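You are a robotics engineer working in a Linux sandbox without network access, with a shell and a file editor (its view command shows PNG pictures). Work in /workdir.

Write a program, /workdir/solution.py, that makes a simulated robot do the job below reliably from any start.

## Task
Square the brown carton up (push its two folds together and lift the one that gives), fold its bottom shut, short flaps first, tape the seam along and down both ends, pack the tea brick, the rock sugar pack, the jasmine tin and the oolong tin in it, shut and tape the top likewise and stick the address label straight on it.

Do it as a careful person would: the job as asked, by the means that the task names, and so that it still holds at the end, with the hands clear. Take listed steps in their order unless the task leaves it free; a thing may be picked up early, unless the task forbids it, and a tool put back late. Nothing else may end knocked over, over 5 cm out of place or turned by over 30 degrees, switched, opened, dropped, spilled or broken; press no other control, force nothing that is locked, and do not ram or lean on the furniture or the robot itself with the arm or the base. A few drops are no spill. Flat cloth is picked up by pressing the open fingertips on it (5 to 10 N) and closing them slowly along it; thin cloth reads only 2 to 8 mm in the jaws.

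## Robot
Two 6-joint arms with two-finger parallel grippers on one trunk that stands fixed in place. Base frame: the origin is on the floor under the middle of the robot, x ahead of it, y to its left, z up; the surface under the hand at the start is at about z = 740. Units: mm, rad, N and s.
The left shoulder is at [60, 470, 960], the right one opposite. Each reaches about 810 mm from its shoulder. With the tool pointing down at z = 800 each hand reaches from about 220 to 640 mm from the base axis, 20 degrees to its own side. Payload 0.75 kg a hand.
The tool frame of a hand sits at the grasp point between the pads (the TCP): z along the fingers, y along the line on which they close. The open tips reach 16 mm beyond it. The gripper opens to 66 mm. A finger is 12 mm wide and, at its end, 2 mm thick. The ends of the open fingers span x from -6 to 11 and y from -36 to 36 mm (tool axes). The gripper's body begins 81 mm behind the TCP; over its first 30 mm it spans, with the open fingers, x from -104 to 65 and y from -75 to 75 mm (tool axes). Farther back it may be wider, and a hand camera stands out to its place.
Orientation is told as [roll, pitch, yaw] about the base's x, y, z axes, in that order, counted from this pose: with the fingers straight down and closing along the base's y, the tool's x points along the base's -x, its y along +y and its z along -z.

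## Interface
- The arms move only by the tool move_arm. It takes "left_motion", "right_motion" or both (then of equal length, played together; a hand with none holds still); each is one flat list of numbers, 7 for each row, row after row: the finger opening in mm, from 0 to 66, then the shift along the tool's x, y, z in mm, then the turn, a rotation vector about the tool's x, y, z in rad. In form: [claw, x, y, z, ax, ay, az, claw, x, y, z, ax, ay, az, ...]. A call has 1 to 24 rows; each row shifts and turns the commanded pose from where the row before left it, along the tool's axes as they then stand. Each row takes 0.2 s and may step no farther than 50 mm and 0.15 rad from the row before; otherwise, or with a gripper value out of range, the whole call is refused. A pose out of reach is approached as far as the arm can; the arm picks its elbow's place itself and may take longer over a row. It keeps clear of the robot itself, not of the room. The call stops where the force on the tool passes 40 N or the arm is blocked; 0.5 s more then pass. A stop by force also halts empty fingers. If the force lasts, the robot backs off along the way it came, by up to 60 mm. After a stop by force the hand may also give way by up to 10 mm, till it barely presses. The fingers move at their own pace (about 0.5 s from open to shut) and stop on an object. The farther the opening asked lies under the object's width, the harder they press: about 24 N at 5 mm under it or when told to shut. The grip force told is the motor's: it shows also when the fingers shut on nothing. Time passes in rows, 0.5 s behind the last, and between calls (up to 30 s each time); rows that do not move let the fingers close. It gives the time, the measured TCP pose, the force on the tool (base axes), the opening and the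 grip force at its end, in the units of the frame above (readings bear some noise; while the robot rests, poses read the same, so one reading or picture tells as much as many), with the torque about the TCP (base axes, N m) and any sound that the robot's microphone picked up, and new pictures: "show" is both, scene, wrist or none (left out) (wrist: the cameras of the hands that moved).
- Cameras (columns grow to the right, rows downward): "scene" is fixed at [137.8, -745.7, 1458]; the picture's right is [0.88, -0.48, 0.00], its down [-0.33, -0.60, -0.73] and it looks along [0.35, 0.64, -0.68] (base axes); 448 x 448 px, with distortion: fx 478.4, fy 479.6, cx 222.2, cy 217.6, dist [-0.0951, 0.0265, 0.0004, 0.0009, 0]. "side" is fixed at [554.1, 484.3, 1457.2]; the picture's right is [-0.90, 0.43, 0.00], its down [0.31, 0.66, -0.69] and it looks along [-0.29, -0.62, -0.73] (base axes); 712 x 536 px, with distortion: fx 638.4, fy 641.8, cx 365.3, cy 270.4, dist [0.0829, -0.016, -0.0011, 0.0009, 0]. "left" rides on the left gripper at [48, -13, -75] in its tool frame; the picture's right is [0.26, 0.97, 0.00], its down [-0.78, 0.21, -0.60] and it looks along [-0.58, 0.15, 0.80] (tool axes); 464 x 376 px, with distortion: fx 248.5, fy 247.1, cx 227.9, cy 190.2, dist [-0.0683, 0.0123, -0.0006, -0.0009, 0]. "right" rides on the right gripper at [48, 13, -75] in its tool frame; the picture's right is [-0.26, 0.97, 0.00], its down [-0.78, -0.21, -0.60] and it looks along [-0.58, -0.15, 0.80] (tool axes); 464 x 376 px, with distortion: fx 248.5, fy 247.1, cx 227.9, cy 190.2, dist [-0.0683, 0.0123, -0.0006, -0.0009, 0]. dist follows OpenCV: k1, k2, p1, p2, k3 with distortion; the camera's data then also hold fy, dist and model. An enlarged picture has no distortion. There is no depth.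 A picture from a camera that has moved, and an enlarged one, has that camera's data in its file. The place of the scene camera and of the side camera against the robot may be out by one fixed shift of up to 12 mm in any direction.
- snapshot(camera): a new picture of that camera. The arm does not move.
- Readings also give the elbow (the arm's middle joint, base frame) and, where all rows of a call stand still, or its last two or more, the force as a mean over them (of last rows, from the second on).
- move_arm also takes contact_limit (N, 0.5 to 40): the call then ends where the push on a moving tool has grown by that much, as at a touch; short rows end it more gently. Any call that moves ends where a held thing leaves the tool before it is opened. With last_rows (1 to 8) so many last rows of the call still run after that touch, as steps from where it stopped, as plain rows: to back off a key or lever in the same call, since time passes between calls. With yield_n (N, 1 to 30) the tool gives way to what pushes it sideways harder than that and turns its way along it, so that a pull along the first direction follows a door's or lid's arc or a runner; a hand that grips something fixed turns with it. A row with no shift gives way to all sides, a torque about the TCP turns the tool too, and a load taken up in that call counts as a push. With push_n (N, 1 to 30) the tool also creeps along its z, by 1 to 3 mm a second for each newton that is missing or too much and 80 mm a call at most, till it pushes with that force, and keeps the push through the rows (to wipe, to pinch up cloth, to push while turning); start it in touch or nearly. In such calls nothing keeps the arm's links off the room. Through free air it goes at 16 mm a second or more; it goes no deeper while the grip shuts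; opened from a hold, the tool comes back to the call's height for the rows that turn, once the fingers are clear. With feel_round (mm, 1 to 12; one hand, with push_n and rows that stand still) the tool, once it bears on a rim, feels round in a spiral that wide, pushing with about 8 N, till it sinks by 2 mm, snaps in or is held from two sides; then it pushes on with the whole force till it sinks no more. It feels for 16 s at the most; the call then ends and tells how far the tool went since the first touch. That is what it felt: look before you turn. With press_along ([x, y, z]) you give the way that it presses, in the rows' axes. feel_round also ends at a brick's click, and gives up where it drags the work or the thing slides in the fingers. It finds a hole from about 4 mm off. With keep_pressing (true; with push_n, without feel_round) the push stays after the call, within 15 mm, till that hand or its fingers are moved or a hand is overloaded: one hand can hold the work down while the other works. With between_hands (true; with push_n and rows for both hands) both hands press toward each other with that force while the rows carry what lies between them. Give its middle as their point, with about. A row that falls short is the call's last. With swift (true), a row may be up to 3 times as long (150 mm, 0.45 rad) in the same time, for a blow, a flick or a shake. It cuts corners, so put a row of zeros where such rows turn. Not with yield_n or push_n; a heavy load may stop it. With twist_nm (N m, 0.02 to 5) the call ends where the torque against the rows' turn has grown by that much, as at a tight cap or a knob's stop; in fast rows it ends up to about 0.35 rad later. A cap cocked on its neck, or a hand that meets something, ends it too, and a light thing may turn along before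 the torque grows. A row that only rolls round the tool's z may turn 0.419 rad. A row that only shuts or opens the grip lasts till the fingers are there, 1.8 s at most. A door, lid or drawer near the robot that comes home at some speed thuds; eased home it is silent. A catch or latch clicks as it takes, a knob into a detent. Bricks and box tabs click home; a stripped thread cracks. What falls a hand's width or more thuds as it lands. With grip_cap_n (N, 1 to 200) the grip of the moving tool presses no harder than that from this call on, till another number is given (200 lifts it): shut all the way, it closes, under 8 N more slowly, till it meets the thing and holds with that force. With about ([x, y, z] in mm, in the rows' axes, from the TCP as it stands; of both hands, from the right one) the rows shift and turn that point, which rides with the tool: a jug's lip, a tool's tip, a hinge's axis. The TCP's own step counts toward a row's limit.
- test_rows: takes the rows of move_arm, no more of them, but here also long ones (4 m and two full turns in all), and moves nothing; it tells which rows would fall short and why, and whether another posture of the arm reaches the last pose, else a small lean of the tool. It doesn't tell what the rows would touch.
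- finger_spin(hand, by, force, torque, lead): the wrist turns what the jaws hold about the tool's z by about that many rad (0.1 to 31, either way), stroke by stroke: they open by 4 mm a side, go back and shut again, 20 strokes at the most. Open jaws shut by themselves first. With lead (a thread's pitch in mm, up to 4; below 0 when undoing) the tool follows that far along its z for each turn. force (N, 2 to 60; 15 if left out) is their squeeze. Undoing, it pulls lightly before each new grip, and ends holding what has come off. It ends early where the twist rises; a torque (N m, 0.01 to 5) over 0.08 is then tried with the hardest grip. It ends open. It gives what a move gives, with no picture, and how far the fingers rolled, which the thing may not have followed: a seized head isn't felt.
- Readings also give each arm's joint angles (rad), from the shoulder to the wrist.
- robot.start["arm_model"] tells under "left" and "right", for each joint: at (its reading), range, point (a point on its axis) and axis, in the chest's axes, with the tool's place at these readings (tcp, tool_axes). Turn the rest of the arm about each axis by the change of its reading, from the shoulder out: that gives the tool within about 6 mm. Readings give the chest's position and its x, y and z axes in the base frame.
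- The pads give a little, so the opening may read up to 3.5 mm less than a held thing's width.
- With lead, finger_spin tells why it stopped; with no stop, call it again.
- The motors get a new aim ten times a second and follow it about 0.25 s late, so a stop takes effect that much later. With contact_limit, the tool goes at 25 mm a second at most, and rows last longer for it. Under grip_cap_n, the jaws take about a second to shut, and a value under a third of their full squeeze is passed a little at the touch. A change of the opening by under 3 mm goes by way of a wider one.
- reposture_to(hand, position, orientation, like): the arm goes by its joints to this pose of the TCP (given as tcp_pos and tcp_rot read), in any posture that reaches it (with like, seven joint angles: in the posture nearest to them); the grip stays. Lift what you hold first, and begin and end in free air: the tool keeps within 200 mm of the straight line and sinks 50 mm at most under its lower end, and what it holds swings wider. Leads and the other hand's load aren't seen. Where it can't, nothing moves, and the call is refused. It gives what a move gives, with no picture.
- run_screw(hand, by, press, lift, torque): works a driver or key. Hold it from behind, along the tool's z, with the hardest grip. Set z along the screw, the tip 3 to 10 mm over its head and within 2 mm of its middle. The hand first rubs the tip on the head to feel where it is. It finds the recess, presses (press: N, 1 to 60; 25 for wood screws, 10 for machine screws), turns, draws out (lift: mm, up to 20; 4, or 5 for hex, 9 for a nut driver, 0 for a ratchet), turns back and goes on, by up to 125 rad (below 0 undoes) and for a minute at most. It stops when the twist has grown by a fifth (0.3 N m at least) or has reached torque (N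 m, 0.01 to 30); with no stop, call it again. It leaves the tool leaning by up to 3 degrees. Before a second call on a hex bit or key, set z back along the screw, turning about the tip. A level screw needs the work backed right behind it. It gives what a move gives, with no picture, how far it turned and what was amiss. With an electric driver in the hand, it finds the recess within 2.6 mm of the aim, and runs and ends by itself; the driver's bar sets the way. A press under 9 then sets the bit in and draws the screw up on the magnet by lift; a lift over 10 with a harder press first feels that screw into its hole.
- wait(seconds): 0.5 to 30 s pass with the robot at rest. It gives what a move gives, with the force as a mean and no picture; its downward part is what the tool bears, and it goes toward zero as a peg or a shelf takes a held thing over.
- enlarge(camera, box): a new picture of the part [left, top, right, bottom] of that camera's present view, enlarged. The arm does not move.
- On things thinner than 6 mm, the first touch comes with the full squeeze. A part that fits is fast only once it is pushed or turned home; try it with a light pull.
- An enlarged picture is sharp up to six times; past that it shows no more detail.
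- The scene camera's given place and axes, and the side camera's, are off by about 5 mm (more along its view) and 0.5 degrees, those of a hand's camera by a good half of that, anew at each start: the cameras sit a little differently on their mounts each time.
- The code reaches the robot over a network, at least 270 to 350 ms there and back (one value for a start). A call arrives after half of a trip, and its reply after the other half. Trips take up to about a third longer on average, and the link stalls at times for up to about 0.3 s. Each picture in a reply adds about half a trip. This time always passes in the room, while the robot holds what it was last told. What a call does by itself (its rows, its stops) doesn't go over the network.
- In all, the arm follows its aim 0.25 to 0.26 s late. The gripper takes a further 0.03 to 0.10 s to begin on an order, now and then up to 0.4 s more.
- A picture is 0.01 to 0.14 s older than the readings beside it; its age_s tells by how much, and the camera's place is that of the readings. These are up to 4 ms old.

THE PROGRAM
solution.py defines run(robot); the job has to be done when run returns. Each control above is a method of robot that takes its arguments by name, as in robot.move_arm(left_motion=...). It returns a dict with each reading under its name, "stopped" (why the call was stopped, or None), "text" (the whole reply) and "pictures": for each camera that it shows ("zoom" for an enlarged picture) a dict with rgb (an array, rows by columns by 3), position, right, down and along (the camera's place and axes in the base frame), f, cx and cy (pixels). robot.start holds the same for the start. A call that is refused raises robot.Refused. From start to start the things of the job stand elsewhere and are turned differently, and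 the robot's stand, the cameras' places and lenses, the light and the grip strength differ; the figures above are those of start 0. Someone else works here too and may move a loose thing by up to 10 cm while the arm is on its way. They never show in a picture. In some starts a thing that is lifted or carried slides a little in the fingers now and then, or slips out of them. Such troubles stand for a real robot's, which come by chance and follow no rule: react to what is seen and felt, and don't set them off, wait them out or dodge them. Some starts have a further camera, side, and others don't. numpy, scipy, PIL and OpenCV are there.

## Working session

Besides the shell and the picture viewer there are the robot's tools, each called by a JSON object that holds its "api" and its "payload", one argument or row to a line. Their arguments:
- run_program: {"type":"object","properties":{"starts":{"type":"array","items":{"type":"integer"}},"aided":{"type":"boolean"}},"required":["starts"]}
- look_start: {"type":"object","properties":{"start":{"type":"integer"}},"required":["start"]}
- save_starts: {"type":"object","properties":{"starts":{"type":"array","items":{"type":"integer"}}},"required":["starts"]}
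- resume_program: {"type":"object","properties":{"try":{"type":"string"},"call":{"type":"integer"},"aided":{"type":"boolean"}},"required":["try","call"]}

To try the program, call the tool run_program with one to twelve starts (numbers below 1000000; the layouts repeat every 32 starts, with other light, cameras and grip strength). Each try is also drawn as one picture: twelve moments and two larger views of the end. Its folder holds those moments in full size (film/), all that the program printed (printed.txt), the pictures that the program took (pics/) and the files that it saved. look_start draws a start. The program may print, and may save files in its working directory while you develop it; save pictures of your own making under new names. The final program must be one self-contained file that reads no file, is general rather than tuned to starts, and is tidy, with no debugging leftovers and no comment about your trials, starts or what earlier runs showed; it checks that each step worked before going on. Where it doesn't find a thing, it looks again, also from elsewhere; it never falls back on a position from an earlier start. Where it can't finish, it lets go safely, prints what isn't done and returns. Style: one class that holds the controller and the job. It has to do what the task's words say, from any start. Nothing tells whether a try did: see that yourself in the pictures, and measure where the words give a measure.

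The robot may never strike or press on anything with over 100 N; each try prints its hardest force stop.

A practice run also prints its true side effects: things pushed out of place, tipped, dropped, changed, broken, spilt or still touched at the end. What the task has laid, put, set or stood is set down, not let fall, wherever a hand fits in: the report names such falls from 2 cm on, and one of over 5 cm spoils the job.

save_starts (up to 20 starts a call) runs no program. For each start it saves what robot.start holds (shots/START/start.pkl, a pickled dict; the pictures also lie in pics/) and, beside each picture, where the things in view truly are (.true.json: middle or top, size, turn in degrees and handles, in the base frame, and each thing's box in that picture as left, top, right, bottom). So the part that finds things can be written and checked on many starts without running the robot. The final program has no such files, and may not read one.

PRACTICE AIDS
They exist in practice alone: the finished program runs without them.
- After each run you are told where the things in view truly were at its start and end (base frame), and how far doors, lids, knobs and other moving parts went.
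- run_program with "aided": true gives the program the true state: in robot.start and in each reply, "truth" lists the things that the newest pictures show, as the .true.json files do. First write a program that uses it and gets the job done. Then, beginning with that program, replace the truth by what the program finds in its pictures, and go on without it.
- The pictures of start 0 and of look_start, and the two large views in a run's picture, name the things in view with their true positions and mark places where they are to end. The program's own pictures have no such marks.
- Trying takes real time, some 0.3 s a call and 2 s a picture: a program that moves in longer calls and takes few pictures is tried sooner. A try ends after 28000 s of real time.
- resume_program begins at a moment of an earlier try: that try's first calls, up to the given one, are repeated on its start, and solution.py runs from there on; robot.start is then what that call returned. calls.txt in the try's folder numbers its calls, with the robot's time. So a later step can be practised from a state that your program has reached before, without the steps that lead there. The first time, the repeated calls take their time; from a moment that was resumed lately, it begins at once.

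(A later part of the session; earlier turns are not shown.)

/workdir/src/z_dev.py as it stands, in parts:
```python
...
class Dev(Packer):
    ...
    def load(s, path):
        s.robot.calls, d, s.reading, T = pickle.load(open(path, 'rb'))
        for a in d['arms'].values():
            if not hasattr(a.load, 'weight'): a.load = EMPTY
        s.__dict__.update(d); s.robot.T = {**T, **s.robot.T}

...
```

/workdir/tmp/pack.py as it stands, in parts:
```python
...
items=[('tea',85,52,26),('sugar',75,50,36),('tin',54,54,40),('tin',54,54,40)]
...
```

View /workdir/tmp/o.png

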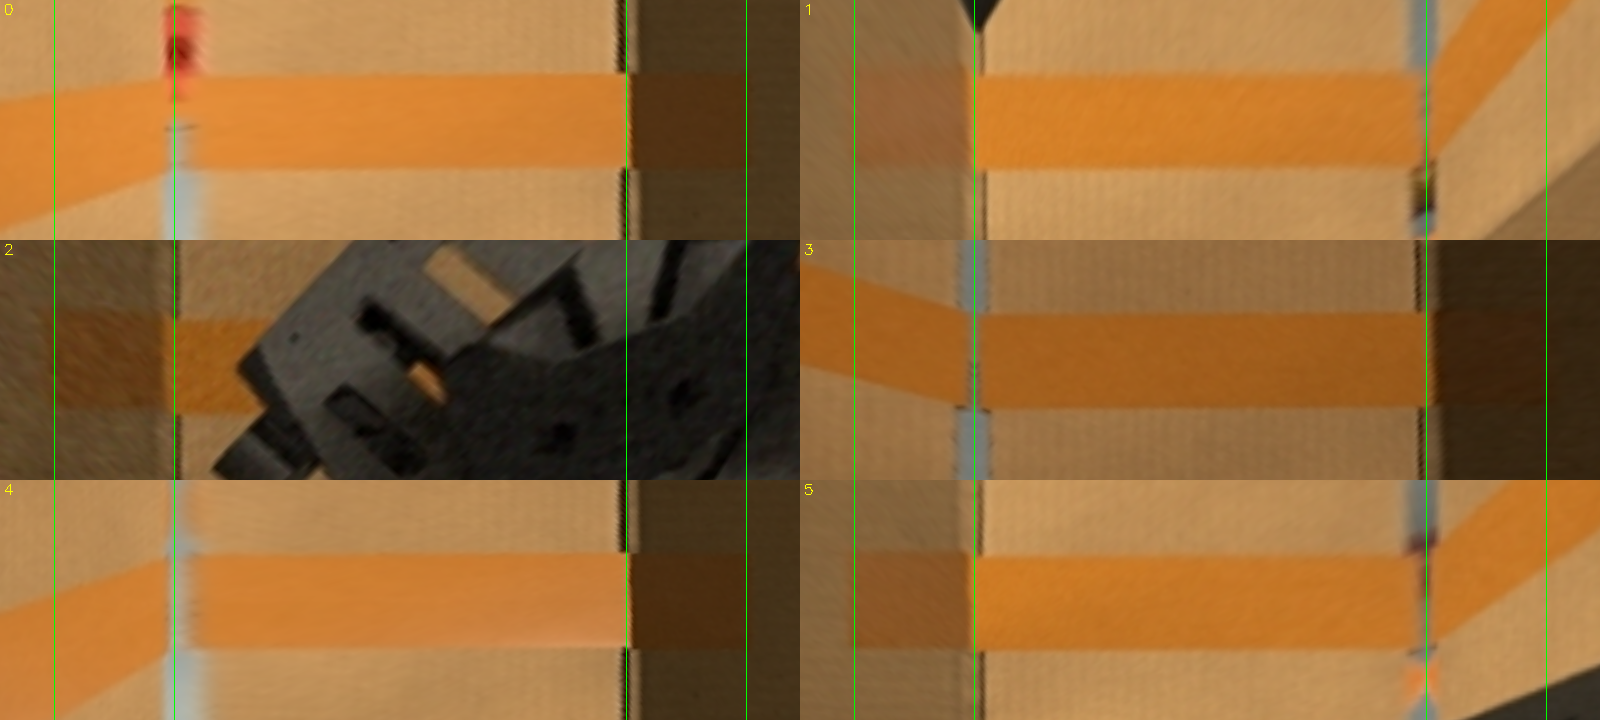

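```bash
cd /workdir; cat tmp/pack.py
python3 - <<'E'
import pickle,numpy as np
L=pickle.load(open('/workdir/tmp/lay2.pkl','rb'))
for n in range(32):
    P,e=L[n]; print(n,int(e),*['%s(%.0f,%.0f,%.0f)'%(k[:3],*v) for k,v in P.items() if k not in('carton','tape gun')])
E
```

```text
import sys; sys.path.insert(0,'/workdir/dev')
from geo import *
from scipy.optimize import differential_evolution
c=np.array([400,-145,0.]); a=np.array([np.cos(D(150)),np.sin(D(150)),0]); n=np.cross(a,Z)
def cn(lo,hi,k=(2,2,2)): return np.stack(np.meshgrid(*[np.linspace(p,q,m) for p,q,m in zip(lo,hi,k)],indexing='ij'),-1).reshape(-1,3)
H=np.vstack([cn([-20,-75,-98],[20,75,-72]),cn([-108,-21,-133],[-65,21,-93],(5,2,2)),cn([42,2,-92],[62,24,-72]),cn([-40,-24,-165],[15,24,-98],(2,2,4))])
F=lambda g:np.vstack([cn([-3-24*t,-g/2-2-24*t,16-62*t],[8+11*t,g/2+2+24*t,16-62*t],(2,2,1)) for t in(0,.15,.3,.6,1)])
items=[('tea',85,52,26),('sugar',75,50,36),('tin',54,54,40),('tin',54,54,40)]
def outline(it):
    if it[0]=='tin': t=np.arange(16)*np.pi/8; return np.c_[27*np.cos(t),27*np.sin(t)]
    P=cn([-it[1]/2,-it[2]/2,0],[it[1]/2,it[2]/2,0],(5,3,1))[:,:2]; return P
OL=[outline(i) for i in items]
def sd(P,it,p,u):
    d=P[:,:2]-p
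    if it[0]=='tin': return np.linalg.norm(d,axis=1)-27
    q=abs(np.c_[d@u,d@[-u[1],u[0]]])-[it[1]/2,it[2]/2]
def ev(v,pr=False):
    out=[]; done=[]
    for k,it in enumerate(items):
        x,y,az,t=v[4*k:4*k+4]; u=np.array([np.cos(D(az)),np.sin(D(az))]); p=np.array([x,y]); R=lean(az,t,'d405_up')
        T=np.array([x,y,749+it[3]+(15 if k else 13)])
        P=H@R.T+T; d=np.minimum(107-abs(P[:,0]),77-abs(P[:,1])); up=P[:,2]-925
        hc=np.where(up>0,np.hypot(np.maximum(d,0),up),d).min()
        O=p+OL[k]@np.array([u,[-u[1],u[0]]]); Fp=F(it[2]+8)@R.T+T
        wc=min((107-abs(O[:,0])).min(),(77-abs(O[:,1])).min(),(107-abs(Fp[:,0])).min(),(77-abs(Fp[:,1])).min())
        ic=99
        for it2,p2,u2 in done:
            ic=min(ic,sd(O,it2,p2,u2).min(),np.maximum(sd(Fp,it2,p2,u2),Fp[:,2]-749-it2[3]).min())
        done.append((it,p,u))
        M=np.column_stack([-a,n,Z]); q,m=ik('right',c+M@T,M@R)
        out+=[hc,wc,ic*.8,m-15,(q[4]-.2)*70,(3.05-abs(q[5]))*50]
        if pr: print(it[0],np.round([x,y,az,t]),round(hc),round(wc),round(ic),round(m),q)
    out=np.array(out); return -(-np.log(np.exp(-out/1.5).sum())*1.5)

from scipy.optimize import minimize
for v in([54,21,54,28,-48,-24,-122,30,-13,42,100,33,10,-43,-69,35],[-54,21,126,28,48,-24,-58,30,13,42,70,30,-10,-43,-120,35],[54,21,54,28,50,-24,-54,30,-40,42,110,33,-40,-43,-120,35],[-54,21,126,28,-50,-24,-126,30,40,42,60,30,40,-43,-60,35],[-50,-23,-122,30,-55,25,130,29,20,-42,-60,35,55,40,50,33],[42,-23,-38,27,-49,-23,-121,30,-11,41,97,34,62,39,50,36],[-54,21,126,28,54,21,54,28,-30,-42,-120,35,30,-43,-60,35]):
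    r=minimize(ev,np.array(v,float),method='Powell',options=dict(maxfev=2500)); print(-r.fun); ev(r.x,True)
0 190 tea(397,25,63) roc(461,146,86) jas(231,30,-58) ool(325,137,112) lab(556,89,-22) boa(575,-298,-1)
1 220 tea(422,230,-153) roc(436,127,81) jas(324,6,132) ool(342,131,-93) lab(539,207,30) boa(643,-139,7)
2 290 tea(478,72,84) roc(521,254,140) jas(300,67,56) ool(357,168,-128) lab(647,147,-13) boa(727,-159,-12)
3 290 tea(472,83,-73) roc(514,300,166) jas(347,98,-3) ool(474,212,18) lab(652,158,-27) boa(763,-211,-5)
4 240 tea(353,30,17) roc(385,131,15) jas(569,210,-175) ool(355,274,-142) lab(640,66,2) boa(702,-315,-2)
5 245 tea(404,112,110) roc(493,223,-88) jas(306,56,52) ool(340,227,83) lab(585,110,7) boa(727,-251,-1)
6 280 tea(483,78,-19) roc(505,182,134) jas(384,47,-167) ool(351,136,47) lab(633,60,0) boa(763,-307,0)
7 240 tea(449,41,155) roc(527,179,-177) jas(410,151,84) ool(618,-65,-180) lab(583,60,0) boa(717,-301,0)
8 235 tea(362,228,17) roc(472,184,38) jas(307,49,-29) ool(494,30,-158) lab(609,78,18) boa(662,-312,-4)
9 235 tea(439,146,173) roc(330,125,40) jas(383,19,-51) ool(582,240,167) lab(620,72,12) boa(675,-310,-1)
10 240 tea(452,102,-82) roc(323,239,-155) jas(337,111,-50) ool(432,274,175) lab(639,60,23) boa(706,-339,6)
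11 240 tea(452,99,-3) roc(312,19,30) jas(305,114,83) ool(347,218,-131) lab(539,222,21) boa(634,-269,13)
12 240 tea(432,69,177) roc(352,241,18) jas(289,132,-162) ool(451,263,90) lab(528,228,5) boa(627,-114,-0)
13 270 tea(460,129,175) roc(440,266,21) jas(340,69,48) ool(305,179,47) lab(598,211,3) boa(683,-86,-1)
14 235 tea(423,-9,-104) roc(457,124,-18) jas(320,5,-80) ool(329,166,-129) lab(583,60,0) boa(715,-313,1)
15 240 tea(515,237,79) roc(400,146,-27) jas(307,41,6) ool(393,234,179) lab(583,110,0) boa(720,-236,-2)
16 275 tea(494,77,1) roc(440,230,-89) jas(387,59,147) ool(320,281,-87) lab(644,178,21) boa(742,-111,-3)
17 290 tea(618,-106,-179) roc(492,159,-133) jas(327,5,39) ool(386,195,-13) lab(633,60,0) boa(769,-303,-0)
18 285 tea(577,103,90) roc(401,223,-87) jas(483,106,-170) ool(319,171,110) lab(679,142,-4) boa(727,-193,4)
19 240 tea(476,274,-180) roc(491,138,-105) jas(333,107,-166) ool(323,239,93) lab(583,160,0) boa(713,-201,0)
20 230 tea(459,28,38) roc(338,165,-128) jas(342,-2,-118) ool(432,221,81) lab(606,90,-37) boa(706,-269,4)
21 285 tea(480,113,-174) roc(523,218,-26) jas(414,288,9) ool(353,187,-69) lab(639,155,31) boa(750,-134,-1)
22 210 tea(380,277,-147) roc(387,172,82) jas(384,66,44) ool(537,33,-167) lab(514,261,1) boa(669,-187,-5)
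23 235 tea(431,46,-104) roc(350,126,-78) jas(329,-5,87) ool(605,-52,-176) lab(583,60,0) boa(719,-297,-0)
24 230 tea(396,197,73) roc(494,205,-15) jas(389,49,-88) ool(299,152,-45) lab(583,110,0) boa(715,-250,0)
25 290 tea(423,93,-69) roc(516,278,150) jas(324,138,127) ool(421,251,-16) lab(584,128,-2) boa(695,-187,-2)
26 235 tea(399,-20,44) roc(400,83,89) jas(294,65,-40) ool(301,167,73) lab(523,42,34) boa(658,-443,9)
27 240 tea(331,211,110) roc(478,180,1) jas(336,20,-75) ool(429,63,-124) lab(610,133,-5) boa(651,-296,-6)
28 235 tea(488,78,-73) roc(425,253,-55) jas(282,130,154) ool(373,143,-59) lab(619,153,-30) boa(712,-214,-3)
29 245 tea(596,-23,-87) roc(435,116,-93) jas(313,61,118) ool(331,201,-8) lab(529,144,-19) boa(668,-223,-1)
30 240 tea(393,191,-149) roc(461,289,-24) jas(316,78,-97) ool(305,312,7) lab(600,211,-36) boa(699,-119,-2)
31 250 tea(373,152,-99) roc(497,162,-101) jas(252,99,135) ool(350,276,19) lab(617,237,21) boa(687,-206,-2)
```

```bash
cd /workdir; wc -l src/*; cat build.sh
```

```text
  233 src/a_base.py
  334 src/b_vision.py
  473 src/c_control.py
  177 src/d_square.py
   79 src/e_shut.py
  149 src/f_tape.py
   99 src/z_dev.py
 1544 total
#!/bin/bash
# build.sh [tail.py] : with a tail builds the dev version
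cd /workdir
if [ -n "$1" ]; then cat src/[a-x]_*.py src/z_dev.py "$1" > solution.py; else cat src/[a-y]_*.py > solution.py; fi
python3 -c "import ast;ast.parse(open('solution.py').read())"
```

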